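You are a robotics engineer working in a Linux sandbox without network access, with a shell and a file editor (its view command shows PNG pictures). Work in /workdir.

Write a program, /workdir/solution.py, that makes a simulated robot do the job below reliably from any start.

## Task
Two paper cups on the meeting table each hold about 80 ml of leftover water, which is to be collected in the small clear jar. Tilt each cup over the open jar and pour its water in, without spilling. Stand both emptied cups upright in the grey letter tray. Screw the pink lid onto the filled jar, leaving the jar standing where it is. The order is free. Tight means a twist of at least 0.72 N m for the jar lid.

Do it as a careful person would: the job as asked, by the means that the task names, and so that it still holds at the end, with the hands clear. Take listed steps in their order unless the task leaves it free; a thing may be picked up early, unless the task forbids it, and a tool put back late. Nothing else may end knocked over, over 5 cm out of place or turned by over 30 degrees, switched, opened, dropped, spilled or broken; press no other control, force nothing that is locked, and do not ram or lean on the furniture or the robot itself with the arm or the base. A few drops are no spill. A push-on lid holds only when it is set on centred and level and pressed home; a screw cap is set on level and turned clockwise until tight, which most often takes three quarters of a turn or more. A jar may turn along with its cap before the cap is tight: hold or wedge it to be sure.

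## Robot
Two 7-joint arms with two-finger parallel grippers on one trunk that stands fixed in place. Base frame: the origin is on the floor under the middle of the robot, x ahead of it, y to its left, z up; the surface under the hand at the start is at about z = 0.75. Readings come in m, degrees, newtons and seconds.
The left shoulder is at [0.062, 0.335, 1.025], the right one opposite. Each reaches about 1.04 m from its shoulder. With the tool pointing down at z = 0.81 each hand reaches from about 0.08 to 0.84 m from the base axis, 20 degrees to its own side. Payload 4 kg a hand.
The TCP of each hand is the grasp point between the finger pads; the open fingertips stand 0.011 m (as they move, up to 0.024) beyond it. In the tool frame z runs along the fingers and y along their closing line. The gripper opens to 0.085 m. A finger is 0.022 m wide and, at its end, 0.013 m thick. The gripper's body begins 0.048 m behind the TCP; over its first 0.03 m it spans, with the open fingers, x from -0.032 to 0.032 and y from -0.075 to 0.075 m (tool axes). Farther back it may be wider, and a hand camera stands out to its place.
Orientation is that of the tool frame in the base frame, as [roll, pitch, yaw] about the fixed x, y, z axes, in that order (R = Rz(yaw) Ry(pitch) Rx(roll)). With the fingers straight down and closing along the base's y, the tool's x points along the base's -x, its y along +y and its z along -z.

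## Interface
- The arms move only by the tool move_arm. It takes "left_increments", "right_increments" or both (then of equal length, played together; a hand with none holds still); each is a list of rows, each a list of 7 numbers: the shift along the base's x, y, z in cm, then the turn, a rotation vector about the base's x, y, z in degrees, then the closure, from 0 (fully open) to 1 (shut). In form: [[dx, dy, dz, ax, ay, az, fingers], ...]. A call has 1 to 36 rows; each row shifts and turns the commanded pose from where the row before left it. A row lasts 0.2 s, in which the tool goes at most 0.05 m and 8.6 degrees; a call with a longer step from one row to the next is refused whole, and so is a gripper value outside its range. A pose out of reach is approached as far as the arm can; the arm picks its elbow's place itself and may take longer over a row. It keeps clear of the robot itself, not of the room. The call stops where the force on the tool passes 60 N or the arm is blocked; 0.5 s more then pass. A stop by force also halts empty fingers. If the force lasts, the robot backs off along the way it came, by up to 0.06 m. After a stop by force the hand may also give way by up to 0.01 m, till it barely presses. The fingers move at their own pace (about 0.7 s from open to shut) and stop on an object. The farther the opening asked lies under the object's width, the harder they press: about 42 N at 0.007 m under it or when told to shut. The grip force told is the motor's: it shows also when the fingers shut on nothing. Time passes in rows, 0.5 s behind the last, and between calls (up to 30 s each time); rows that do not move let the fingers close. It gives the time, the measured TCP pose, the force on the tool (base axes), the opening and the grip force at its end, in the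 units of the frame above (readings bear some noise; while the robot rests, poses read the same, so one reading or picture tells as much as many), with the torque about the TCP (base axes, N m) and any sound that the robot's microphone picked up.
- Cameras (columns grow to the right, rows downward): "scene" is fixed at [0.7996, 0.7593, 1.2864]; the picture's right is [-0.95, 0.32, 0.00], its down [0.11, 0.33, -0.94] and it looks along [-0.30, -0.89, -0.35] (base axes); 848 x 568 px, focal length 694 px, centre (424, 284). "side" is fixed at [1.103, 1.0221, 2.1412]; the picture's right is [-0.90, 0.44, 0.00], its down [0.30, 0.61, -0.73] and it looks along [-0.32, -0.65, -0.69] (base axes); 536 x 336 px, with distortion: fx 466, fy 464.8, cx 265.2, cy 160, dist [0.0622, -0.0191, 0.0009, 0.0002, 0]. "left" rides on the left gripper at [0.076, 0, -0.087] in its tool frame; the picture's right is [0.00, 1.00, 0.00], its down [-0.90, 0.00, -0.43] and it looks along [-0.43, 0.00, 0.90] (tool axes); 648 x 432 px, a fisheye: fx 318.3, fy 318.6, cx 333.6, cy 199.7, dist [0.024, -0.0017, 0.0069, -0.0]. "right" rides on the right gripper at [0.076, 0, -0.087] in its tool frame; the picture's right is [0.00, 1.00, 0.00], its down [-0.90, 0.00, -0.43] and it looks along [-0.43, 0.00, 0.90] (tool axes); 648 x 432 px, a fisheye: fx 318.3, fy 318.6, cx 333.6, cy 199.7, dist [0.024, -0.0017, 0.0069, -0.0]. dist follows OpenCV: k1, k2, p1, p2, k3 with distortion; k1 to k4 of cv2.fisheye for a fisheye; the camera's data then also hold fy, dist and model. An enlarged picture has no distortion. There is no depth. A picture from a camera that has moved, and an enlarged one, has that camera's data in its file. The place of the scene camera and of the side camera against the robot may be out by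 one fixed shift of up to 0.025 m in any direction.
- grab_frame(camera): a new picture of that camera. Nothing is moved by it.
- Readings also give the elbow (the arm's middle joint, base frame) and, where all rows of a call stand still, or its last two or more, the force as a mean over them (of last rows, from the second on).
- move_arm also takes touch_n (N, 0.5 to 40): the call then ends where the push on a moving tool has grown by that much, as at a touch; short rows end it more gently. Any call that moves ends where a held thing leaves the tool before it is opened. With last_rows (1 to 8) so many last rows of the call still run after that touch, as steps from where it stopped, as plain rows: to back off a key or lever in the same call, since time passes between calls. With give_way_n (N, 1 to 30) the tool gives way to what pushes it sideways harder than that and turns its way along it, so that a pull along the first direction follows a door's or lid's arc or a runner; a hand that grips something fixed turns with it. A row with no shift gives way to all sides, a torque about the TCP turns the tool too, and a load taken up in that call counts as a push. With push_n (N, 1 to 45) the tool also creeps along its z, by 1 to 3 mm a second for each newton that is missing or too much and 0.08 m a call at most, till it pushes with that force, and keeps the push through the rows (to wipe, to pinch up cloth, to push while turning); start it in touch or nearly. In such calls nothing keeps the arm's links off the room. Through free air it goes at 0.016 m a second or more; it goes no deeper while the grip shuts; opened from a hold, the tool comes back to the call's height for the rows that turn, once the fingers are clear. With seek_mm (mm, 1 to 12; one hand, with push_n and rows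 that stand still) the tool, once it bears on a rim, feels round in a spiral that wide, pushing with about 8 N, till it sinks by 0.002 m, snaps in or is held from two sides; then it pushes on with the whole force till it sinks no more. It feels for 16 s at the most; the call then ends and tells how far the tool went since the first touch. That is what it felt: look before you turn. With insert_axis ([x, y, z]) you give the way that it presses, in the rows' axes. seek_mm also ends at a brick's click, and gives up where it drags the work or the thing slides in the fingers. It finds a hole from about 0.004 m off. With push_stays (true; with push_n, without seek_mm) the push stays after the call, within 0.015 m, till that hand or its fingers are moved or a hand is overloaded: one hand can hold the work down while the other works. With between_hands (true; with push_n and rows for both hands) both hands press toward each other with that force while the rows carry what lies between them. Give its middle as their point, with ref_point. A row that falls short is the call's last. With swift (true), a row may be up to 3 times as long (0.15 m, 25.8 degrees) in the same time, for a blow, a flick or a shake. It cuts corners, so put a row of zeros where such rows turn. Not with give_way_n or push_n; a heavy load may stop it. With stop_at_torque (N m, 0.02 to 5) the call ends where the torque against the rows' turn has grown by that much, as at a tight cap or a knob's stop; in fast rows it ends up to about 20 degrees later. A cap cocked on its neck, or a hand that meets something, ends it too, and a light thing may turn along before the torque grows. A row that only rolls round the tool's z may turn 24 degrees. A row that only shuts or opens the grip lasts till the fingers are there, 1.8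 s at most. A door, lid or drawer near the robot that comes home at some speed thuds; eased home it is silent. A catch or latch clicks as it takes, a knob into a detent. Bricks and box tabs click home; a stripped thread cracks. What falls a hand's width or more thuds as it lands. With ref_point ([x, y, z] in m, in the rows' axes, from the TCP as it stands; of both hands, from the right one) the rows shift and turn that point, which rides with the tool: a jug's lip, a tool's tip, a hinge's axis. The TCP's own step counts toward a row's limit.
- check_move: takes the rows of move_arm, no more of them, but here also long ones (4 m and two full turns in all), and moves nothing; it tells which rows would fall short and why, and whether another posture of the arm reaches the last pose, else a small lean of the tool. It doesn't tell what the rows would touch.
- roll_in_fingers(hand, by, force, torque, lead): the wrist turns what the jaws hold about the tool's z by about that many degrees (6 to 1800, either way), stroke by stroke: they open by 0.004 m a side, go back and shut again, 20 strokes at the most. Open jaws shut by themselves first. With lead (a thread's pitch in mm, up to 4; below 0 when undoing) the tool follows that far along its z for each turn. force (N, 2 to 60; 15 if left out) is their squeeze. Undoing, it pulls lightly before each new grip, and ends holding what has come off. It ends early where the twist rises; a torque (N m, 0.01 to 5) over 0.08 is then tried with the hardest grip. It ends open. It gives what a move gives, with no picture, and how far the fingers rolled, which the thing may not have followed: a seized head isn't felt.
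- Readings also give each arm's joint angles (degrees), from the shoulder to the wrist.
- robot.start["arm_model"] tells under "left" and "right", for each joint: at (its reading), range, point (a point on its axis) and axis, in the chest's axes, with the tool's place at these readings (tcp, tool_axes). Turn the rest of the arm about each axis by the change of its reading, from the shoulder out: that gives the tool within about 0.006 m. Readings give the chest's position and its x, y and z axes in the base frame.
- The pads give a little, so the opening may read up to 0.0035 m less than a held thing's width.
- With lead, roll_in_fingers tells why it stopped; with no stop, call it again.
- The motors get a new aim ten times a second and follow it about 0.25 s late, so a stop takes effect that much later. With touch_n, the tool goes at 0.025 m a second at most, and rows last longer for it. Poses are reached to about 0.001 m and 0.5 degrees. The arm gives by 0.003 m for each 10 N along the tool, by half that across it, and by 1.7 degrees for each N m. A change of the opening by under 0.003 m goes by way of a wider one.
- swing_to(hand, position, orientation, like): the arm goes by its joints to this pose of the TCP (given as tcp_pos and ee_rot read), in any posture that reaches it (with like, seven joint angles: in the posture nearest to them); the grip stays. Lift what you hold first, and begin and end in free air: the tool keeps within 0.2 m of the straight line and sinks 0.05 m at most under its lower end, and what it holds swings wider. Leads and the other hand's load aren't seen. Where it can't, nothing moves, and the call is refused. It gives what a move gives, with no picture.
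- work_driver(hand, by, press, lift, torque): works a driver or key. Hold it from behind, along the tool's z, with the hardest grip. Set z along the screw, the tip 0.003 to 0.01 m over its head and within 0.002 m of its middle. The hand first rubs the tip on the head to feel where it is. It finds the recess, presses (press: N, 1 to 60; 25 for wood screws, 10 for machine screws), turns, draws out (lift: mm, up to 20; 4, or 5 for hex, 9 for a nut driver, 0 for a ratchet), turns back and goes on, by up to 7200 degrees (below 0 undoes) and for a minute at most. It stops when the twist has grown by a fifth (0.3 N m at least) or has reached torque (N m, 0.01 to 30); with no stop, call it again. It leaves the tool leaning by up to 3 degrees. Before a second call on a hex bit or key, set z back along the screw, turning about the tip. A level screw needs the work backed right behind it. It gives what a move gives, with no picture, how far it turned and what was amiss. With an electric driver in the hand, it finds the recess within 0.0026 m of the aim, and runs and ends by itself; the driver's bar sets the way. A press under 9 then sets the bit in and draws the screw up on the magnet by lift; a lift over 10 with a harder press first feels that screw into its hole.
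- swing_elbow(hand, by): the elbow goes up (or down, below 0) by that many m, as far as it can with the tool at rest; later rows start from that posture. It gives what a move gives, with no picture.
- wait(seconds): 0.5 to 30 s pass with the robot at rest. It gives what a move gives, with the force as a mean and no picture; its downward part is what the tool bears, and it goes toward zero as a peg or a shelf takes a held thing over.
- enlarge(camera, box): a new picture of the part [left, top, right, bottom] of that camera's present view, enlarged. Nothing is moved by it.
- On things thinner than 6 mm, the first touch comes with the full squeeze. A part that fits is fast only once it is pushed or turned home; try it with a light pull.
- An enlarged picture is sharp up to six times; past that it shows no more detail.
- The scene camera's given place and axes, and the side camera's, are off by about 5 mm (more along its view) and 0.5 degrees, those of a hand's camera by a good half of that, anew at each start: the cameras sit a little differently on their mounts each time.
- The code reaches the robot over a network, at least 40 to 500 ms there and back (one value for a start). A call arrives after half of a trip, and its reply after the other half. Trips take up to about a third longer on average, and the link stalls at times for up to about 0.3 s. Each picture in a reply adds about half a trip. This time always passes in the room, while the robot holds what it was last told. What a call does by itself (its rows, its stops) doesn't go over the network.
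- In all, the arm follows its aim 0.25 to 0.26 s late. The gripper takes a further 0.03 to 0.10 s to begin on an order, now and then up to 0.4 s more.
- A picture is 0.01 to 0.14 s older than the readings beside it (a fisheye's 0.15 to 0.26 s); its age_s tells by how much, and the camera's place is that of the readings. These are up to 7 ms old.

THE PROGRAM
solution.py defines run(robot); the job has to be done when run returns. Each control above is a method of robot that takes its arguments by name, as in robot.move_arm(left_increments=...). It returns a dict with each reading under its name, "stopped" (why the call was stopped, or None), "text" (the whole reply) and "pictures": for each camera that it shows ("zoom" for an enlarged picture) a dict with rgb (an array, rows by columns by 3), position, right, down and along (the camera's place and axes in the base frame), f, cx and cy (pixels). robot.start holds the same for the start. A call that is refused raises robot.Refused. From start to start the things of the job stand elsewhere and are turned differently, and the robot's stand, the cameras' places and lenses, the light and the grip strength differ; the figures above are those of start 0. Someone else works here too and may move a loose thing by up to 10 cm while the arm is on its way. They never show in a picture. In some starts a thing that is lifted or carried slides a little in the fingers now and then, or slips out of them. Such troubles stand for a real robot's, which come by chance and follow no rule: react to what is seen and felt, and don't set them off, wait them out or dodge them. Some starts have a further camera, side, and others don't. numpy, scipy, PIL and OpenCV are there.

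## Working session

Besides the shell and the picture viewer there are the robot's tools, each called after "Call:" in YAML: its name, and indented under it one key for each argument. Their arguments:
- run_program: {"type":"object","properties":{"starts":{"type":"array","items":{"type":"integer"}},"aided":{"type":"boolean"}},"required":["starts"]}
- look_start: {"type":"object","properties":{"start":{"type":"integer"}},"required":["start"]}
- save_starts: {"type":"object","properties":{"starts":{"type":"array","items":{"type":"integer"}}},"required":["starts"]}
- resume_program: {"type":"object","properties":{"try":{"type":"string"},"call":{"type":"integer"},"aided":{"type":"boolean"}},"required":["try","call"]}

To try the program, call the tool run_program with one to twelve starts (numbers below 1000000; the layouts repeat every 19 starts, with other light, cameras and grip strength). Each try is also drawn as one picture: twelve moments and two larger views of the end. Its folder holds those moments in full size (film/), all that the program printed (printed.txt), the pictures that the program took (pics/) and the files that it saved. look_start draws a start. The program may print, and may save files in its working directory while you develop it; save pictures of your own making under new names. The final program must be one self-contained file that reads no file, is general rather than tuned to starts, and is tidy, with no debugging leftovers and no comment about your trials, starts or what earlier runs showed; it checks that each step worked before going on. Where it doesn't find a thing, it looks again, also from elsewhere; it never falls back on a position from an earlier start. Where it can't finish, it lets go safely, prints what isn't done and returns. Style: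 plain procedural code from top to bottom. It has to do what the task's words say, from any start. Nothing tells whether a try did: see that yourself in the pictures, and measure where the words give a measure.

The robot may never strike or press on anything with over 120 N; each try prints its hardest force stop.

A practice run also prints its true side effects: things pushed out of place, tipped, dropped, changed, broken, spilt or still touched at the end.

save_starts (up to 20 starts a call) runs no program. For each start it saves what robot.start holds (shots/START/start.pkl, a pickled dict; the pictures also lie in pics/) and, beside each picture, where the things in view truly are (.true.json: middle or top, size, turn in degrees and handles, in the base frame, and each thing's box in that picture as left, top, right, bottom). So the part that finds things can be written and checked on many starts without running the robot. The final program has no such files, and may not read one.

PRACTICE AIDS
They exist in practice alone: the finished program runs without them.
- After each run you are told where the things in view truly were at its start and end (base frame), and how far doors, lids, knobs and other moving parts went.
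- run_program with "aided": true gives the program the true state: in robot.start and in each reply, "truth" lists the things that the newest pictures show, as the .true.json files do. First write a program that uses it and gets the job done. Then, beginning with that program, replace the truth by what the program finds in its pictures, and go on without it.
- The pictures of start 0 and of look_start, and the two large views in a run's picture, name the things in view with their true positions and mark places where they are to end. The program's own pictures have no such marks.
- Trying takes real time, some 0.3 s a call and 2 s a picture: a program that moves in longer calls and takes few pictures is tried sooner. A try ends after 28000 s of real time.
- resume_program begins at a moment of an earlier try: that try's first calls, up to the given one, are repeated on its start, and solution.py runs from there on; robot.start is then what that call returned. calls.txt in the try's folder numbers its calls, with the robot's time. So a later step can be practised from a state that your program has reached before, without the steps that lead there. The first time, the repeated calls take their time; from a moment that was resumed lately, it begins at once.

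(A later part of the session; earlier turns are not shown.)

```bash
cd /workdir && cat src/40_find.py src/70_look.py
```

```text
# ---------------------------------------------------------------- finding things
# Each *_fit says, from about 0 to 1, how well a view shows the thing with its foot at each of some points.

def cup_fit(view, feet, width):
    """A white rim over a tan sleeve with a dark band."""
    facing = bearing(view["position"] - feet)

    def girth(height, start, stop, count=8):
        return arc(feet + height * UP, CUP_FOOT + CUP_TAPER * height, facing, start, stop, count)

    sleeve = np.stack([girth(SLEEVE[0], -55, 55), girth(SLEEVE[1], 60, -60)], 1)
    band = np.stack([girth(BAND[0], 55, -55), girth(BAND[1], -55, 55)], 1)
    rim = arc(feet + CUP_HEIGHT * UP, CUP_RIM, facing, 0, 345, 24)
    return (0.5 * steps(view, "tan", sleeve, width, 0.08).mean((1, 2))
            + 0.2 * steps(view, "tan", band, width, 0.08).mean((1, 2)) + 0.3 * edges(view, rim, width, 0.3).mean(1))


def jar_fit(view, feet, width):
    """A thin pink ring round the neck."""
    return ridges(view, "pink", arc(feet + RING_HEIGHT * UP, RING_RADIUS, 0, 0, 350, 36), width + 0.003, 0.03).mean(1)


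def lid_fit(view, feet, width):
    """A level pink disc, whose outline is its lower edge where the side faces the camera, else its upper one."""
    low = arc(feet, LID_RADIUS, 0, 0, 350, 36)
    facing = ((low - feet[:, None]) * (view["position"] - low)).sum(-1) > 0
    lower, upper = steps(view, "pink", np.stack([low, low + LID_HEIGHT * UP]), width, 0.1)
    return np.where(facing, lower, upper).mean(1)


def capped_fit(view, feet, width):
    """The jar with the lid on it."""
    return lid_fit(view, feet + (LID_SEATED - 0.002) * UP, width)


def tray_fit(view, trays, width):
    """A grey box with a gap in its front, for rows of x, y, yaw."""
    low, high = (line(corners[:, [1, 2, 3, 5]], corners[:, [2, 3, 4, 0]], 14)[:, :, 1:-1]
                 for corners in (tray_outline(trays, TRAY_INSET), tray_outline(trays) + TRAY_WALL * UP))
    outward = np.cross(low[:, :, -1] - low[:, :, 0], high[:, :, 0] - low[:, :, 0])
    lower = ((outward * (view["position"] - low[:, :, 0])).sum(-1) > 0) | [False, False, False, True]
    outline = steps(view, "grey", np.where(lower[..., None, None], low, high), width, 0.5).mean((1, 2))
    return 0.7 * outline + edges(view, high, width, 0.4).mean(2) @ [0.12, 0.12, 0.12, -0.12]


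def together(fit, views, rows, width):
    """The best fit in any of the views, where a far view counts less than a near one."""
    distances = [length(at(rows, 0) - view["position"]) for view in views]
    return np.max([fit(view, rows, width) * (1.1 - 0.3 * d) for view, d in zip(views, distances)], 0)


def showing(views, feature, height, spread, level, spots):
    """The spots that have a feature of at least this level within some pixels, in any view."""
    kernel = np.ones((spread, spread), np.uint8)
    values = [sample(cv2.dilate(cv2.blur(view[feature], (2, 2)), kernel), project(view, at(spots, height))) for view in views]
    return spots[np.nan_to_num(values).max(0) > level]


def find_round(fit, views, spots, step, height=0.0):
    """Where among the spots a round thing that stands at this height is seen best, and its fit."""
    def score(xy, width):
        return together(fit, views, at(xy, height), width)

    if not len(spots):
        return np.zeros(2), 0.0
    rough = spots[score(spots, step).argmax()]
    best = climb(score, rough + square(4 * step, step / 3), [step / 3] * 2, 0.6 * step, rounds=4)[0]
    return best, score(best[None], 0.5 * step)[0]


def find_tray(views, spots, yaws, last=None):
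    """The tray's x, y and yaw, and its fit. What the views leave open stays as it last was."""
    def score(rows, width):
        change = 0 if last is None else length((rows - last) * [1, 1, 0.003])
        return together(tray_fit, views, rows, width) - np.minimum(2 * change, 0.06)

    trays = np.array([[*spot, yaw] for spot in spots for yaw in yaws])
    starts = trays[np.argsort(-score(trays, 0.015))[:4]]
    return max((climb(score, start[None], [0.015, 0.015, 6], 0.012) for start in starts), key=lambda found: found[1])


def find_table_edge(views, thing):
    """The table's near edge, as the azimuth of the way onto the table and the edge's distance from the base."""
    def score(lines, width):
        ahead, left = heading(lines[:, 0]), heading(lines[:, 0] + 90)
        middle = at(ahead * lines[:, 1:] + left * (left @ thing)[:, None], 0)
        edge = line(middle + 0.7 * left, middle - 0.7 * left, 50)
        behind = ahead @ thing > lines[:, 1]
        return behind * sum(steps(view, "light", edge, width, 0.6).mean(1) for view in views)

    return climb(score, grid(np.arange(-70, 71, 2), np.arange(0.05, 0.9, 0.015)), [2, 0.015], 0.02)[0]


def oval(middle, axis, side, radius, squeeze, half=176):
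    """Points of a ring that is squeezed by so much from either side, to this many degrees from its back."""
    a = np.radians(np.arange(-half, half + 1, 8))[:, None]
    return (middle[..., None, :] - (radius - squeeze) * np.sin(a) * side
            + radius * np.cos(a) * np.cross(side, axis)[..., None, :])


def find_held_cup(view, expected, squeeze):
    """The middle of a held cup's rim and the cup's axis in the tool frame, near the expected ones, and the fit."""
    side, upright = view["axes"][:, 1], view["axes"] @ expected[1]
    ahead, pinch = np.cross(upright, side), view["tcp"] + view["axes"] @ expected[0] - (CUP_HEIGHT - CUP_GRIP) * upright
    heights = np.array([SLEEVE[1], BAND[1], BAND[0], SLEEVE[0]])[:, None]

    def placed(rows):
        axis = upright * np.cos(np.radians(rows[:, 3:])) + ahead * np.sin(np.radians(rows[:, 3:]))
        return pinch + rows[:, :2] @ [ahead, side] + (CUP_HEIGHT - CUP_GRIP + rows[:, 2:3]) * axis, axis

    def score(rows, width):
        middle, axis = placed(rows)
        rim = oval(middle - 0.0015 * axis, axis, side, CUP_RIM, squeeze)
        girths = oval(middle[:, None] - (CUP_HEIGHT - heights) * axis[:, None], axis[:, None], side,
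                      CUP_FOOT + CUP_TAPER * heights[:, None], squeeze, 64)
        return (0.6 * ridges(view, "rough", rim, width + 0.0035, 0.4).mean(1) - np.abs(rows) @ [3, 0, 0, 0.001]
                + steps(view, "tan", girths, width, 0.08).mean(2) @ [0.26, -0.12, 0.12, -0.1])

    near = grid(np.linspace(-0.006, 0.018, 9), [0], np.linspace(-0.04, 0.05, 46), np.linspace(-20, 28, 13))
    best, fit = climb(score, near, [0.003, 0.001, 0.002, 3], 0.002)
    middle, axis = placed(best[None])
    return np.concatenate([middle - view["tcp"], axis]) @ view["axes"], fit


def find_lid(view, guess):
    """The middle of a level lid's lower edge, near a guess, and the fit."""
    near = guess + grid(*[np.linspace(-0.016, 0.016, 9)] * 2, np.linspace(-0.012, 0.028, 11))
    return climb(lambda feet, width: lid_fit(view, feet, width), near, [0.004] * 3, 0.003, rounds=8)


# ---------------------------------------------------------------- looking

def look(job, hand):
    """A new view from a hand's camera, placed by the hand's reading and by where the view shows the pads."""
    view = with_features(job.robot.grab_frame(camera=hand)["pictures"][hand])
    if job.gap[hand] == FULL_GAP and job.mount[hand][1] < 0.55:
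        job.mount[hand] = max(job.mount[hand], camera_place(view), key=lambda found: found[1])
    tcp, axes = measured(job, hand)
    view.update(tcp=tcp, axes=axes, position=tcp + axes @ job.mount[hand][0])
    if among(job.held.get(hand), job.cups):
        middle, axis = upright_hold() @ axes.T
        outline = project(view, oval(tcp + middle, axis, axes[:, 1], CUP_RIM + 0.004, 0))
        cv2.fillConvexPoly(view["grey"], cv2.convexHull(outline.astype(np.int32)), np.nan)
    return view


def unclaimed(job, thing, spots):
    """The spots at which no other cup is known to stand."""
    for other in round_things(job, [thing, job.jar, job.lid]):
        spots = spots[length(spots - other.at) > 0.06]
    return spots


def search_table(job, thing, views):
    """Where on the whole table the views show a thing best, and the fit."""
    spots = square(1.1, 0.02 if thing is job.tray else 0.007) + [0.3, 0.1]
    spots = spots[(spots @ heading(job.edge[0])[:2] > job.edge[1]) & (length(spots) < 1.35)]
    if thing is job.tray:
        patches = at(spots[:, None] + square(0.08, 0.04), 0)
        grey = np.nan_to_num([sample(view["grey"], project(view, patches)).mean(1) for view in views]).max(0)
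        return find_tray(views, spots[np.argsort(-grey)[:120]], np.arange(0, 360, 12))
    return find_round(thing.fit, views, showing(views, *thing.sign, unclaimed(job, thing, spots)), 0.007)


def survey(job, wanted, least=1):
    """Look over the table from the free hands, from ever new angles, until the wanted things are found."""
    views, free = [], [hand for hand in HANDS if hand not in job.held]
    for count, glance in enumerate(GLANCES, 1):
        for hand in free:
            park(job, hand, glance)
            views.append(look(job, hand))
        for thing in wanted:
            if thing.at is None and count >= least:
                place, fit = search_table(job, thing, views)
                thing.at = place if fit > thing.sure else None
                if thing is job.jar and thing.at is not None and not job.edge[1]:
                    job.edge = find_table_edge(views, at(place, 0))
        if all(thing.at is not None for thing in wanted):
            break
    for hand in free:
        park(job, hand)


def locate(job, *things):
    """Search for those of the things that are missing."""
    if any(thing.at is None for thing in things):
        survey(job, things)
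    for thing in things:
        need(thing.at is not None, f"the {thing.name} is nowhere to be seen")


def track(job, thing, view):
    """Look for a thing round its last place and bring that up to date. Gives whether the view shows it."""
    if thing is job.tray:
        place, fit = find_tray([view], thing.at[:2] + square(0.12, 0.02), thing.at[2] + np.arange(-30, 31, 10), thing.at)
    else:
        spots = unclaimed(job, thing, thing.at + square(0.12, 0.006))
        place, fit = find_round(thing.fit, [view], spots, 0.006, floor_height(job, thing.at))
    moved, near = length((place - thing.at)[:2]) > 0.025, length(at(place, 0) - view["position"]) < 0.45
    seen = fit > thing.sure * (1 if moved else 0.55)
    if seen and (moved or near and thing is not job.tray):
        thing.at = place
        job.inspected &= thing is not job.tray
    return seen


def as_planned(job, hand, *targets):
    """Look at all things again, and search for a target that is gone. Gives whether nothing has moved."""
    things = [thing for thing in loose_things(job) if thing.at is not None]
    before = [thing.at for thing in things]
    own, other = look(job, hand), look(job, OTHER[hand])
    gone = [thing for thing in things if not (track(job, thing, own) or track(job, thing, other)) and among(thing, targets)]
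    for thing in gone:
        thing.at = None
    locate(job, *gone)
    return not gone and all(length((thing.at - old)[:2]) < (0.012 if among(thing, targets) else 0.025)
                            for thing, old in zip(things, before))


def stays(job, hand, thing):
    """Look at a thing from close by. Gives whether it is still about where it was."""
    old = thing.at
    return track(job, thing, look(job, hand)) and length(thing.at - old) < 0.012


def inspect_tray(job, hand):
    """Find the tray's exact place from close by, while no held cup blocks the view."""
    spot = at(job.tray.at, TRAVEL)
    plans = shifted(poses(spot, azimuths(hand, spot, 90), 20), 0.2)[:, None].repeat(2, 1)
    efforts = effort(job, hand, plans, FULL_GAP)
    if np.isfinite(efforts.min()):
        travel(job, hand, plans[efforts.argmin(), 0])
        view, last = look(job, hand), job.tray.at
        place, fit = find_tray([view], last[:2] + square(0.12, 0.02), last[2] + np.arange(-30, 31, 10), last)
        if fit > 0.55 * job.tray.sure:
            job.tray.at, job.inspected = place, True
```

```bash
cd /workdir && cat src/85_lid.py src/90_run.py
```

```text
# ---------------------------------------------------------------- the lid

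def lid_hold(job, hand, view):
    """Where the middle of the held lid's lower edge is, in the tool frame."""
    foot, fit = find_lid(view, view["tcp"] - LID_GRIP * UP)
    need(gripping(job, hand), "the lid has slipped from the fingers")
    need(fit > 0.5, "the lid sits badly in the fingers")
    return (foot - view["tcp"]) @ view["axes"]


def over_lid(job, hand, pitch):
    """Bring a hand over the lid's place. Gives the pose of the grip there."""
    plans, efforts = lid_plans(job, hand, pitch)
    return plans[choose(job, hand, plans, efforts, LID_TRAVEL), 1]


def pick_lid(job, hand, pitch):
    for _ in range(6):
        grip = over_lid(job, hand, pitch)
        if as_planned(job, hand, job.lid):
            move(job, hand, shifted(np.r_[job.lid.at, grip[2:]], up=0.04), speed=0.025)
            if stays(job, hand, job.lid):
                grip[:2] = job.lid.at
                move(job, hand, [shifted(grip, up=0.025), grip], speed=0.008)
                set_gap(job, hand, 0.0)
                need(gripping(job, hand), "the fingers shut beside the lid")
                job.held[hand] = job.lid
                move(job, hand, shifted(grip, up=0.03), speed=0.012)
                lid_hold(job, hand, look(job, hand))
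                return
    raise RuntimeError("the lid wasn't found in one place for long enough")


def lay_lid(job, hand):
    """Put the held lid back where it lay."""
    grip = over_lid(job, hand, job.pose[hand][4])
    move(job, hand, shifted(grip, up=0.03), speed=0.025)
    set_down(job, hand, shifted(grip, up=-0.003))


def hold_jar(job, hand):
    reach_round(job, hand, job.jar)
    need(stays(job, hand, job.jar), "the jar isn't between the fingers")
    move(job, hand, grip_poses(job, job.jar, job.pose[hand][3], 0))
    set_gap(job, hand, 0.0)
    need(gripping(job, hand), "the fingers shut beside the jar")
    job.held[hand] = job.jar


def grip_on_jar(job, hand):
    """With the fingers loosely round the lid on the jar, see how it lies and grip it so. Gives its lower edge's middle."""
    foot, fit = find_lid(look(job, hand), at(job.jar.at, LID_SEATED))
    print('settled', foot.round(4), round(fit, 2))
    job.capped = fit > 0.5 and foot[2] < TABLE + LID_SEATED + 0.004
    job.jar.fit = capped_fit if job.capped else jar_fit
    job.held[hand] = job.lid
    need(fit > 0.5, "the lid has fallen off the jar")
    move(job, hand, poses(foot + grip_height(job.pose[hand][4]) * UP, *job.pose[hand][3:5]))
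    set_gap(job, hand, 0.0)
    need(gripping(job, hand), "the fingers have lost the lid")
    return foot


def seat_lid(job, hand, azimuth, pitch):
    """Set the held lid over the jar's neck, down to the thread, and loosen the fingers so that it settles."""
    travel(job, hand, poses(at(job.jar.at, 0.155), azimuth, pitch), LID_TRAVEL)
    view = look(job, hand)
    offset = lid_hold(job, hand, view)
    jar, fit = find_round(jar_fit, [view], job.jar.at + square(0.015, 0.002), 0.002)
    aim = (jar if fit > 0.2 else job.jar.at) - (view["tcp"] - job.pose[hand][:3])[:2]
    move(job, hand, turn_poses(aim, JAR_HEIGHT + 0.008, azimuth, pitch, offset), speed=0.012)
    try_move(job, hand, turn_poses(aim, LID_SEATED - 0.004, azimuth, pitch, offset), speed=0.0015, touch_n=5)
    tcp, axes = measured(job, hand)
    print('touch', (tcp + axes @ offset).round(4), 'jar', jar.round(4), round(fit, 2))
    if (tcp + axes @ offset)[2] > TABLE + LID_SEATED + 0.002:
        still = rows_for(job, hand, job.pose[hand][None])
        job.now = job.robot.move_arm(**still, push_n=8, seek_mm=5, insert_axis=[0, 0, -1])
        job.aim[hand] = measured(job, hand)
        job.pose[hand] = np.r_[job.aim[hand][0], job.pose[hand][3:]]
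        print('seek', (job.aim[hand][0] + axes @ offset).round(4), job.now[hand + '_ft_force'], job.now['text'][-250:])
    set_gap(job, hand, LID_LOOSE)
    move(job, hand, shifted(job.pose[hand], up=0.004))


def screw_lid(job, hand, foot, turns, pitch):
    """Turn the seated lid clockwise, stroke by stroke, and from the first resistance on in small steps, until it is tight."""
    turned, resisted, twist = 0.0, None, 0.0

    def on_thread(start, stop, press):
        way = np.linspace(start, stop, int(abs(stop - start) / 6) + 2)
        sunk = press + THREAD_LEAD * (turned + (start - way).clip(0)) / 360
        return poses(foot + (grip_height(pitch) - sunk[:, None]) * UP, way, pitch)

    while twist < TIGHT and turned < 1100 and (resisted is None or turned < resisted + 90):
        start = job.pose[hand][3]
        if start - turns[-1] < 5:
            set_gap(job, hand, LID_LOOSE)
            move(job, hand, on_thread(start, turns[0], 0))
            set_gap(job, hand, 0.0)
            need(gripping(job, hand), "the fingers have lost the lid")
            continue
        if resisted is not None:
            move(job, hand, on_thread(start, start - 5, 0.001))
        elif try_move(job, hand, on_thread(start, turns[-1], 0.0015), spin=6, stop_at_torque=0.4):
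            resisted = turned + start - job.pose[hand][3]
        turned += start - job.pose[hand][3]
        twist = job.now[hand + "_moment"][2]
        if resisted is None and twist > 0.4:
            resisted = turned
        elif resisted is not None and turned > resisted + 40 and twist < 0.25:
            resisted = None
        print('turned', round(turned), 'twist', twist, job.now[hand + '_ft_force'], job.now[OTHER[hand] + '_moment'][2], job.now[hand + '_tcp_pos'], (job.now['stopped'] or '')[60:])
    need(twist > TIGHT_ENOUGH, "the lid doesn't get tight")


def close_jar(job):
    """Hold the jar with one hand and screw the lid on with the other."""
    locate(job, job.jar, *([] if job.capped else [job.lid]))
    hand, pitch = best_for_lid(job)
    holder = OTHER[hand]
    job.lid.tries.append((hand, pitch))
    if not job.capped:
        pick_lid(job, hand, pitch)
    aside = at(job.jar.at, LID_TRAVEL) + 0.22 * heading(job.edge[0] + 90 * SIDE[hand])
    travel(job, hand, poses(aside, bearing(aside - SHOULDER[hand]), pitch), LID_TRAVEL)
    hold_jar(job, holder)

    turns = stroke(job, hand, pitch, job.pose[holder])
    while len(turns) > 4:
        plan = poses(at(job.jar.at, LID_SEATED + LID_GRIP), turns, pitch)
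        if in_reach(job, hand, np.vstack([raised(plan[0], LID_TRAVEL), plan])):
            break
        turns = turns[2:-2]
    need(len(turns) > 4, "there is no room to turn the lid")
    print('stroke', pitch, turns[0], turns[-1])
    for _ in range(4):
        if job.capped:
            travel(job, hand, poses(at(job.jar.at, LID_SEATED + grip_height(pitch) + 0.004), turns[0], pitch), LID_TRAVEL)
        else:
            seat_lid(job, hand, turns[0], pitch)
        foot = grip_on_jar(job, hand)
        if job.capped:
            break
    need(job.capped, "the lid doesn't go over the jar's neck")
    screw_lid(job, hand, foot, turns, pitch)

    withdraw(job, hand)
    job.closed = stays(job, hand, job.jar)
    park(job, hand)
    withdraw(job, holder)
    park(job, holder)


# ---------------------------------------------------------------- the job

def new_job(robot):
    """What is known of the robot and the things; a thing's place is None while it is missing."""
    def thing(name, fit, sign, radius, height, **more):
        return SimpleNamespace(name=name, at=None, fit=fit, sign=sign, sure=0.5, radius=radius, height=height, **more)

    pink, tan = ("pink", 0.04, 25, 0.05), ("tan", 0.05, 9, 0.08)
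    return SimpleNamespace(
        robot=robot, now=robot.start, pose={}, aim={}, held={}, gap=dict.fromkeys(HANDS, FULL_GAP),
        mount=dict.fromkeys(HANDS, (CAMERA_MOUNT, 0.2)), edge=(0.0, 0.0), inspected=False, capped=False, closed=False,
        cups=[thing("cup", cup_fit, tan, CUP_RIM, CUP_HEIGHT, grip=(CUP_GRIP, CUP_PITCH, CUP_AHEAD),
                    full=True, placed=False, tries=dict.fromkeys(HANDS, 0)) for _ in range(2)],
        jar=thing("jar", jar_fit, pink, JAR_RADIUS, JAR_HEIGHT, grip=(JAR_GRIP, JAR_PITCH, JAR_AHEAD)),
        lid=thing("lid", lid_fit, pink, LID_RADIUS, LID_HEIGHT, tries=[]),
        tray=SimpleNamespace(name="tray", at=None, sure=0.4))


def begin(job):
    """Bring both hands up, with the cameras on top, and find the things."""
    for hand in HANDS:
        look(job, hand)
    for hand in HANDS * 2:
        if hand not in job.pose:
            swing(job, hand, poses(np.array([0.45, 0.36 * SIDE[hand], 1.2]), 0, 90))
    need(len(job.pose) == 2, "an arm can't be brought into its posture")
    survey(job, [job.jar, job.lid, *job.cups, job.tray], least=3)
    print('found', [(t.name, t.at is not None and t.at.round(3)) for t in loose_things(job)], job.edge)


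def put_away(job, hand):
    """Put down what a hand holds, or note that it is lost, and bring the hand out of the way."""
    thing = job.held.get(hand)
    if thing is None or thing is job.jar or thing is job.lid and job.capped:
        withdraw(job, hand)
    elif thing is job.lid and gripping(job, hand):
        lay_lid(job, hand)
    elif thing is not job.lid and attempt(job, cup_hold, hand):
        stand_cup(job, hand, thing, job.pose[hand][:2])
    else:
        thing.at = job.pose[hand][:2]
        withdraw(job, hand)
        thing.at = None
    park(job, hand)


def let_go(job):
    """Empty and clear both hands; one that steadies the jar goes last. At worst a load is set down where it is."""
    for hand in sorted(job.pose, key=lambda hand: job.held.get(hand) is job.jar):
        if not any(attempt(job, put_away, hand) for _ in range(3)) and hand in job.held:
            job.held[hand].at = job.pose[hand][:2]
            attempt(job, set_down, hand, unrolled(at_height(job.pose[hand], 0.02)))


def remoteness(job, cup):
    return np.inf if cup.at is None or job.jar.at is None else length(cup.at - job.jar.at)


def run(robot):
    job = new_job(robot)
    if attempt(job, begin):
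        for cup in sorted(job.cups, key=lambda cup: remoteness(job, cup)) * 2:
            for _ in range(3):
                if not stored(job, cup) and not attempt(job, clear_cup, cup):
                    let_go(job)
        for _ in range(5):
            if not job.closed and not attempt(job, close_jar):
                let_go(job)
    undone = ["a cup isn't emptied into the jar" for cup in job.cups if cup.full]
    undone += ["a cup doesn't stand in the tray" for cup in job.cups if not stored(job, cup)]
    undone += [] if job.closed else ["the lid isn't tight on the jar"]
    print("Not done: " + "; ".join(undone) if undone else "The job is done.")
    print('done', job.now['t'])
```

```bash
cd /workdir && cat src/20_pics.py src/30_calib.py src/50_plan.py
```

```text
# ---------------------------------------------------------------- pictures

def with_features(picture):
    """The picture with maps of how bright, rough, pink, tan and tray-grey each pixel is."""
    r, g, b = cv2.split(cv2.GaussianBlur(picture["rgb"].astype(np.float32), (0, 0), 0.6))
    total = r + g + b + 30
    light = np.log(total)
    bright = light > np.percentile(light, 70)
    red, blue = (hue - np.median(hue[bright]) for hue in ((r - g) / total, (b - g) / total))
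    rough = np.tanh(cv2.GaussianBlur(np.abs(light - cv2.GaussianBlur(light, (0, 0), 2)), (0, 0), 1.5) / 0.03)
    return dict(picture, light=light, rough=rough, pink=np.minimum(red, 2 * blue), tan=np.minimum(red - blue, -3 * blue),
                grey=np.exp(-((red + 0.018) ** 2 + (blue - 0.03) ** 2) / 0.022 ** 2),
                colour=cv2.merge([light, 5 * red, 5 * blue]))


def project(view, points):
    """Pixels of base-frame points in a fisheye view."""
    axes = np.array([view["right"], view["down"], view["along"]])
    x, y, z = np.moveaxis((points - view["position"]) @ axes.T, -1, 0)
    r = np.hypot(x, y) + 1e-9
    angle = np.arctan2(r, z)
    scale = angle * np.polyval([*view["dist"][::-1], 1], angle * angle) / r
    return np.stack([view["f"] * x * scale + view["cx"], view["fy"] * y * scale + view["cy"]], -1)


def sample(image, pixels):
    """The image's values at these pixels, NaN outside it."""
    flat = pixels.reshape(-1, 2).astype(np.float32)
    padded = np.pad(flat, ((0, -len(flat) % 1024), (0, 0))).reshape(-1, 1024, 2)
    values = cv2.remap(image, padded, None, cv2.INTER_LINEAR, borderValue=(np.nan,) * 4)
    return values.reshape(-1, *image.shape[2:])[:len(flat)].reshape(pixels.shape[:-1] + image.shape[2:])


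def across(view, feature, curve, width):
    """A feature left of, on and right of curves (..., n, 3), about this many metres to either side."""
    reach = np.clip(width * view["f"] / length(curve[..., 0, :] - view["position"]).mean(), 1, 16)
    image = cv2.GaussianBlur(view[feature], (0, 0), 0.4 * reach)
    pixels = project(view, curve)
    left = unit(np.gradient(pixels, axis=-2))[..., ::-1] * [reach, -reach]
    return sample(image, pixels + left), sample(image, pixels), sample(image, pixels - left)


def steps(view, feature, curve, width, full):
    """For each point of a curve, from -1 to 1, how much higher a feature is on its left."""
    left, _, right = across(view, feature, curve, width)
    return np.nan_to_num(np.tanh((left - right) / full))


def edges(view, curve, width, full):
    """For each point of a curve, from 0 to 1, how much the colour changes across it."""
    left, middle, right = across(view, "colour", curve, width)
    change = length(left - middle) + length(right - middle)
    return np.nan_to_num(np.tanh(change / full))


def ridges(view, feature, curve, width, full):
    """For each point of a curve, from 0 to 1, how much higher a feature is there than on both sides."""
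    left, middle, right = across(view, feature, curve, width)
    return np.nan_to_num(np.tanh((middle - np.maximum(left, right)) / full)).clip(0)


def climb(score, tried, step, width, rounds=6):
    """The best of the tried rows, bettered on ever finer grids with ever sharper edges. Gives its score too."""
    offsets = grid(*[np.arange(-2, 3)] * len(step)) * step
    for i in range(rounds):
        best = tried[score(tried, width * 0.7 ** i).argmax()]
        tried = best + offsets * 0.55 ** (i + 1)
    return best, score(best[None], width * 0.5)[0]


def camera_place(view):
    """Where a hand's camera sits in the tool frame, from the edges of the open finger pads. Gives the fit too."""
    c, s = np.cos(CAMERA_TILT), np.sin(CAMERA_TILT)
    view = dict(view, position=np.zeros(3), right=[0, 1, 0], down=[-c, 0, -s], along=[-s, 0, c])
    y = FULL_GAP / 2
    corners = np.array([[[0.011, y + 0.0055, 0.0071], [0.011, y + 0.001, 0.0071]],
                        [[0.006, y, 0.011], [-0.006, y, 0.011]],
                        [[-0.011, y, 0.005], [-0.011, y, -0.022]]])
    pad = line(corners[:, 0], corners[:, 1], 10)
    outline = np.concatenate([pad[:, ::-1], pad * [1, -1, 1]])

    def score(places, width):
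        return steps(view, "light", outline - places[:, None, None], width, 1.0).mean((1, 2))

    return climb(score, CAMERA_MOUNT + grid(*[np.linspace(-0.0112, 0.0112, 17)] * 3), [0.0014] * 3, 0.0012)


# ---------------------------------------------------------------- planning

def arm_links(hand, pose):
    """The wrist from the shoulder, and the directions of the upper arm and the forearm with the elbow up."""
    wrist = pose[..., :3] - HAND_LENGTH * frames(pose)[..., 2] - SHOULDER[hand]
    out, span = unit(wrist), length(wrist)[..., None]
    along = (UPPER_ARM ** 2 - FOREARM ** 2 + span ** 2) / (2 * span)
    elbow = along * out + np.sqrt((UPPER_ARM ** 2 - along ** 2).clip(1e-6)) * unit(UP - out * out[..., 2:])
    return wrist, unit(elbow), unit(wrist - elbow)


def wrist_angles(pose, upper, fore):
    """The wrist's joint angles. It is bent down for steep poses and up for flat ones, which keeps it off its limits."""
    hinge = unit(np.cross(upper, fore))
    m = np.stack([np.cross(hinge, fore), hinge, fore], -2) @ frames(pose) * [-1, -1, 1]
    side = np.where(pose[..., 4] > 60, 1, -1)
    return np.degrees([np.arctan2(side * m[..., 1, 2], side * m[..., 0, 2]), side * np.arccos(m[..., 2, 2].clip(-1, 1)),
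                       np.arctan2(side * m[..., 2, 1], -side * m[..., 2, 0])])


def joint_angles(hand, pose, present):
    """The joint angles for a pose with the elbow up. A nearly straight wrist bends the way that is nearer to the present."""
    wrist, upper, fore = arm_links(hand, pose)
    angles = np.array([bearing(wrist), np.degrees(np.arctan2(upper @ heading(bearing(wrist)), upper[2])), 0,
                       np.degrees(np.arccos(upper @ fore)), *wrist_angles(pose, upper, fore)])
    angles *= [-1, 1, 1, 1, 1, 1, 1] if hand == "left" else [1, 1, -1, 1, -1, 1, -1]
    flipped = angles * [1, 1, 1, 1, 1, -1, 1] - np.sign(angles) * [0, 0, 0, 0, 180, 0, 180]
    return flipped if abs(angles[5]) < 25 and length(flipped - present) < length(angles - present) else angles


def hand_balls(pose, gap, load=0.0):
    """Middles and radii of balls that fill the fingers, the hand with its fittings, the wrist and a load round the TCP."""
    y = gap / 2
    paired = np.array([[0, y + 0.005, 0.002, 0.011], [0, y + 0.008, -0.025, 0.014], [0, y + 0.012, -0.05, 0.02],
                       [0, y + 0.012, -0.08, 0.02], [-0.05, 0.015, -0.094, 0.006], [-0.05, 0.015, -0.124, 0.006],
                       [0.058, 0.025, -0.16, 0.025]])
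    single = [[0, 0, -0.078, 0.032], [0, 0, -0.12, 0.04], [0, 0, -0.18, 0.046], [0, 0, -0.245, 0.046], [0, 0, -0.31, 0.06],
              [-0.04, 0, -0.101, 0.016], [0.086, 0, -0.094, 0.02], [0, 0, 0, load]]
    balls = np.concatenate([paired, paired * [1, -1, 1, 1], single])
    return pose[..., None, :3] + balls[:, :3] @ np.swapaxes(frames(pose), -1, -2), balls[:, 3]


def clear_of(balls, start, stop, radius, height):
    """The least distance of balls from a wall along a line on the table; with no length, from a round thing."""
    middles, radii = balls
    offset, run = middles[..., :2] - start[:2], stop[:2] - start[:2]
    share = (offset @ run / (run @ run + 1e-12)).clip(0, 1)
    beside = length(offset - share[..., None] * run) - radius
    return (np.hypot(beside.clip(0), (middles[..., 2] - TABLE - height).clip(0)) - radii).min(-1)


def among(thing, things):
    return any(thing is other for other in things)


def loose_things(job):
    """The things that are neither in a hand nor, like the lid in the end, on another one."""
    things = [job.jar, *job.cups, job.tray] + ([] if job.capped else [job.lid])
    return [thing for thing in things if not among(thing, job.held.values())]


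def round_things(job, besides):
    return [thing for thing in loose_things(job) if thing.at is not None and not among(thing, (job.tray, *besides))]


def clearance(job, balls, besides):
    """The least distance of balls from the things, and from the chairs that may stand behind the table's edge."""
    behind, left = heading(job.edge[0]) * (job.edge[1] - 0.35), heading(job.edge[0] + 90)
    walls = [(behind - 2 * left, behind + 2 * left, 0.1, 0.22)]
    walls += [(thing.at, thing.at, thing.radius, thing.height) for thing in round_things(job, besides)]
    if job.tray.at is not None:
        outline = tray_outline(job.tray.at)
        walls += [(a, b, 0.002, TRAY_WALL) for a, b in zip(outline, outline[1:])]
    return np.min([clear_of(balls, *wall) for wall in walls], 0)


def crowding(room):
    return np.where(room > 0.002, 3 * np.exp(-room.clip(0) / 0.012), np.inf)


def strain(hand, pose):
    """How near poses come to the arm's limits; infinite beyond them."""
    wrist, upper, fore = arm_links(hand, pose)
    span, (first, bend, last) = length(wrist), np.abs(wrist_angles(pose, upper, fore))
    twist = np.maximum(first, last) * np.minimum(bend / 30, 1)
    possible = (span > 0.27) & (span < 0.724) & (bend < 108) & (wrist[..., 0] > 0.08)
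    return np.where(possible, ((span - 0.52) / 0.2) ** 4 + (bend / 100) ** 4 + (twist / 150) ** 8, np.inf)


def effort(job, hand, plans, gap, besides=(), load=0.0):
    """How awkward each plan is for an arm; infinite where it is out of reach or touches something."""
    room = clearance(job, hand_balls(line(plans[:, :-1], plans[:, 1:], 4), gap, load), besides).min((1, 2))
    askew = np.abs(plans[:, 0, 3] - bearing(plans[:, -1] - poses(SHOULDER[hand], 0, 0)))
    return strain(hand, plans).max(1) + crowding(room) + (askew / 90) ** 2


def azimuths(hand, spot, most):
    return bearing(at(spot, 0) - SHOULDER[hand]) + np.arange(-most, most + 1, 6.0)


def grip_poses(job, thing, azimuth, lean):
    """The poses of the fingers round a cup or the jar. A hand that leans more keeps farther back, clear of the rim."""
    height, pitch, ahead = thing.grip
    spot = at(thing.at, height + floor_height(job, thing.at))
    return poses(spot - (ahead + 0.0007 * np.asarray(lean)[..., None]) * heading(azimuth), azimuth, pitch + lean)


def grip_plans(job, hand, thing):
    """Plans to come down behind a cup or the jar and put the open fingers round it, and their efforts."""
    turns, leans = grid(azimuths(hand, thing.at, 120), CUP_LEANS if floor_height(job, thing.at) else [0]).T
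    grip = grip_poses(job, thing, turns, leans)
    before = shifted(grip, 0.08, 0.03 + 0.001 * leans[:, None])
    plans = np.stack([raised(before), before, grip], 1)
    besides = [thing, job.lid] if thing is job.jar else [thing]
    return plans, effort(job, hand, plans, FULL_GAP, besides) + strain(hand, raised(grip)) + 0.15 * leans


def upright_hold():
    """The middle of the rim and the axis of a cup just gripped, in the tool frame."""
    return np.array([[CUP_AHEAD, 0, CUP_HEIGHT - CUP_GRIP], UP]) @ frames(poses(np.zeros(3), 0, CUP_PITCH))


def upright_pitch(hold):
    """The hand's pitch at which a held cup is upright."""
    return np.degrees(np.arctan2(-hold[1, 2], hold[1, 0]))


def pour_poses(jar, azimuth, side, hold):
    """The poses that roll a held cup to one side with its lip over the jar's mouth."""
    rise = hold[1, 2] ** 2
    roll = np.degrees(np.arccos(((np.cos(np.radians(POUR[:, 0])) - rise) / (1 - rise)).clip(-1, 1)))
    pose = poses(np.zeros(3), np.asarray(azimuth)[..., None], upright_pitch(hold), side * roll)
    middle, axis = frames(pose) @ hold[0], frames(pose) @ hold[1]
    lip = middle + CUP_RIM * unit(axis * axis[..., 2:] - UP)
    pose[..., :3] = at(jar, JAR_HEIGHT) - POUR[:, 1:2] * heading(bearing(axis)) + POUR[:, 2:] * UP - lip
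    return pose


def pour_plans(job, hand, cup, hold):
    plans = np.concatenate([pour_poses(job.jar.at, azimuths(hand, job.jar.at, 90), side, hold) for side in (1, -1)])
    plans = np.concatenate([unrolled(raised(plans[:, :1])), plans], 1)
    return plans, effort(job, hand, plans, CUP_GAP, [cup, job.jar], load=0.06)


def stand_poses(spots, azimuth, lean, hold):
    """The poses at which a held cup, leaning away from the hand, stands on spots with the far edge of its foot."""
    pose = poses(spots + CUP_FOOT * heading(azimuth), azimuth, upright_pitch(hold) + lean)
    pose[..., :3] -= frames(pose) @ (hold[0] - CUP_HEIGHT * hold[1] + CUP_FOOT * unit(np.cross(hold[1], [0, 1, 0])))
    return pose


def stand_plans(job, hand, cup, hold, spots):
    """Plans to stand a held cup on one of the spots and draw the hand back, their efforts and their spots."""
    number, turns, leans = grid(np.arange(len(spots)), azimuths(hand, spots.mean(0), 84)[::2], CUP_LEANS).T
    spots = spots[number.astype(int)]
    stand = stand_poses(spots, turns, leans, hold)
    free = at_height(stand, spots[:, 2:] - TABLE + CUP_FREE)
    away = shifted(free, 0.075, 0.035)
    plans = np.stack([raised(stand), stand, free, away, raised(away)], 1)
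    middles, radii = hand_balls(stand, FULL_GAP)
    room = np.min([(middles[..., 2] - radii).min(1) - spots[:, 2] + 0.01,
                   *(length(spots[:, :2] - other.at) - 2 * CUP_RIM for other in round_things(job, [cup]))], 0)
    return plans, effort(job, hand, plans, FULL_GAP, [cup]) + crowding(room) + 0.04 * leans, spots


def tray_plans(job, hand, cup, hold):
    inside = grid(np.linspace(-0.07, 0.07, 8), np.linspace(-0.115, 0.115, 13))
    plans, efforts, spots = stand_plans(job, hand, cup, hold, on_tray(job.tray.at, inside) + TRAY_FLOOR * UP)
    return plans, efforts + crowding(-beside_tray(job, spots[:, :2]) - CUP_RIM), spots


def table_plans(job, hand, cup, hold, near):
    """Plans to stand a held cup on the table beside its way to the jar, the nearer to a point the better."""
    spots = (line(cup.at, cup.at if job.jar.at is None else job.jar.at, 8)[:, None] + square(0.06, 0.06)).reshape(-1, 2)
    plans, efforts, spots = stand_plans(job, hand, cup, hold, at(spots, 0))
    room = np.minimum(spots @ heading(job.edge[0]) - job.edge[1] - 0.05, beside_tray(job, spots[:, :2]) - CUP_RIM)
    return plans, efforts + crowding(room) + length(spots[:, :2] - near) / 0.08, spots


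def beside_tray(job, spots):
    """How far spots lie outside the tray's wall; below 0 inside it."""
    if job.tray.at is None:
        return np.full(spots.shape[:-1], np.inf)
    sides = heading(job.tray.at[2] + np.array([0, 90]))[:, :2]
    return (np.abs((spots - job.tray.at[:2]) @ sides.T) - TRAY_HALF).max(-1)


def floor_height(job, spot):
    return TRAY_FLOOR if beside_tray(job, spot) < 0 else 0.0


def stored(job, cup):
    """Whether a cup has been emptied and set down in the tray, and still stands there."""
    return not cup.full and cup.placed and cup.at is not None and beside_tray(job, cup.at) < 0.01 - CUP_FOOT


def room_for_next(job, cup, spots):
    """For each spot of a cup in the tray, the least effort with which the other cup can then be stood there."""
    later = [other for other in job.cups if other is not cup and other.at is not None and not stored(job, other)]
    if not later:
        return 0.0
    first = best_hand(job, later[0])
    options = [tray_plans(job, hand, later[0], upright_hold()) for hand in (first, OTHER[first])]
    plans, efforts, places = (np.concatenate(parts) for parts in zip(*options))
    efforts[len(efforts) // 2:] += 5
    possible = np.isfinite(efforts)
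    balls = hand_balls(plans[possible, 2:4], FULL_GAP)
    distinct, which = np.unique(spots, axis=0, return_inverse=True)
    rooms = [np.minimum(clear_of(balls, spot, spot, CUP_RIM, CUP_HEIGHT).min(1), length(places[possible] - spot) - 2 * CUP_RIM)
             for spot in distinct]
    return (efforts[possible] + crowding(np.array(rooms))).min(1, initial=30)[which.ravel()]


def best_hand(job, cup):
    """The hand that can grip a cup and do most of what is left to do with it."""
    def burden(hand):
        grip = grip_plans(job, hand, cup)[1].min()
        pour = pour_plans(job, hand, cup, upright_hold())[1].min(initial=40) if cup.full else 0
        return grip + pour + tray_plans(job, hand, cup, upright_hold())[1].min(initial=20) + 3 * cup.tries[hand]

    return min(HANDS, key=burden)


def grip_height(pitch):
    """How high the TCP is over the foot of a gripped lid; the corners of leaning fingers hang lower."""
    return LID_GRIP + 0.008 * np.cos(np.radians(pitch))


def lid_plans(job, hand, pitch):
    """Plans to come down on the lid, and their efforts."""
    grip = poses(at(job.lid.at, grip_height(pitch) + floor_height(job, job.lid.at)), azimuths(hand, job.lid.at, 120), pitch)
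    plans = np.stack([raised(grip, LID_TRAVEL), grip], 1)
    return plans, effort(job, hand, plans, FULL_GAP, [job.lid])


def turn_poses(spot, height, turns, pitch, offset):
    """Poses at these azimuths that keep a point of the tool frame over a spot, at a height."""
    pose = poses(at(spot, height), turns, pitch)
    pose[..., :3] -= frames(pose) @ offset
    return pose


def stroke(job, hand, pitch, holder_pose):
    """The azimuths, in clockwise order, of the longest turn that a hand can make on the jar's lid."""
    turns = azimuths(hand, job.jar.at, 150)[::-1]
    pose = turn_poses(job.jar.at, LID_SEATED + LID_GRIP, turns, pitch, np.zeros(3))
    (ours, our_radii), (theirs, their_radii) = hand_balls(pose, LID_LOOSE), hand_balls(holder_pose, 2 * JAR_RADIUS)
    room = (length(ours[:, :, None] - theirs) - our_radii[:, None] - their_radii).min((1, 2))
    free = np.isfinite(strain(hand, pose) + strain(hand, shifted(pose, up=0.05))) & (room > 0)
    runs = np.split(turns, np.flatnonzero(~free))
    return max((run[np.isin(run, turns[free])] for run in runs), key=len)


def best_for_lid(job):
    """The hand, and its pitch, that can both pick the lid up and make long strokes while the other one holds the jar."""
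    def burden(option):
        hand, pitch = option
        plans, efforts = grip_plans(job, OTHER[hand], job.jar)
        steps = min(len(stroke(job, hand, pitch, plans[efforts.argmin(), -1])), 25) - 4
        pick = 0 if job.capped else lid_plans(job, hand, pitch)[1].min()
        return efforts.min() + pick + 40 / max(steps, 0.1) + 0.04 * (90 - pitch) + job.lid.tries.count(option)

    return min(((hand, pitch) for hand in HANDS for pitch in (90, 80, 72, 65)), key=burden)
```

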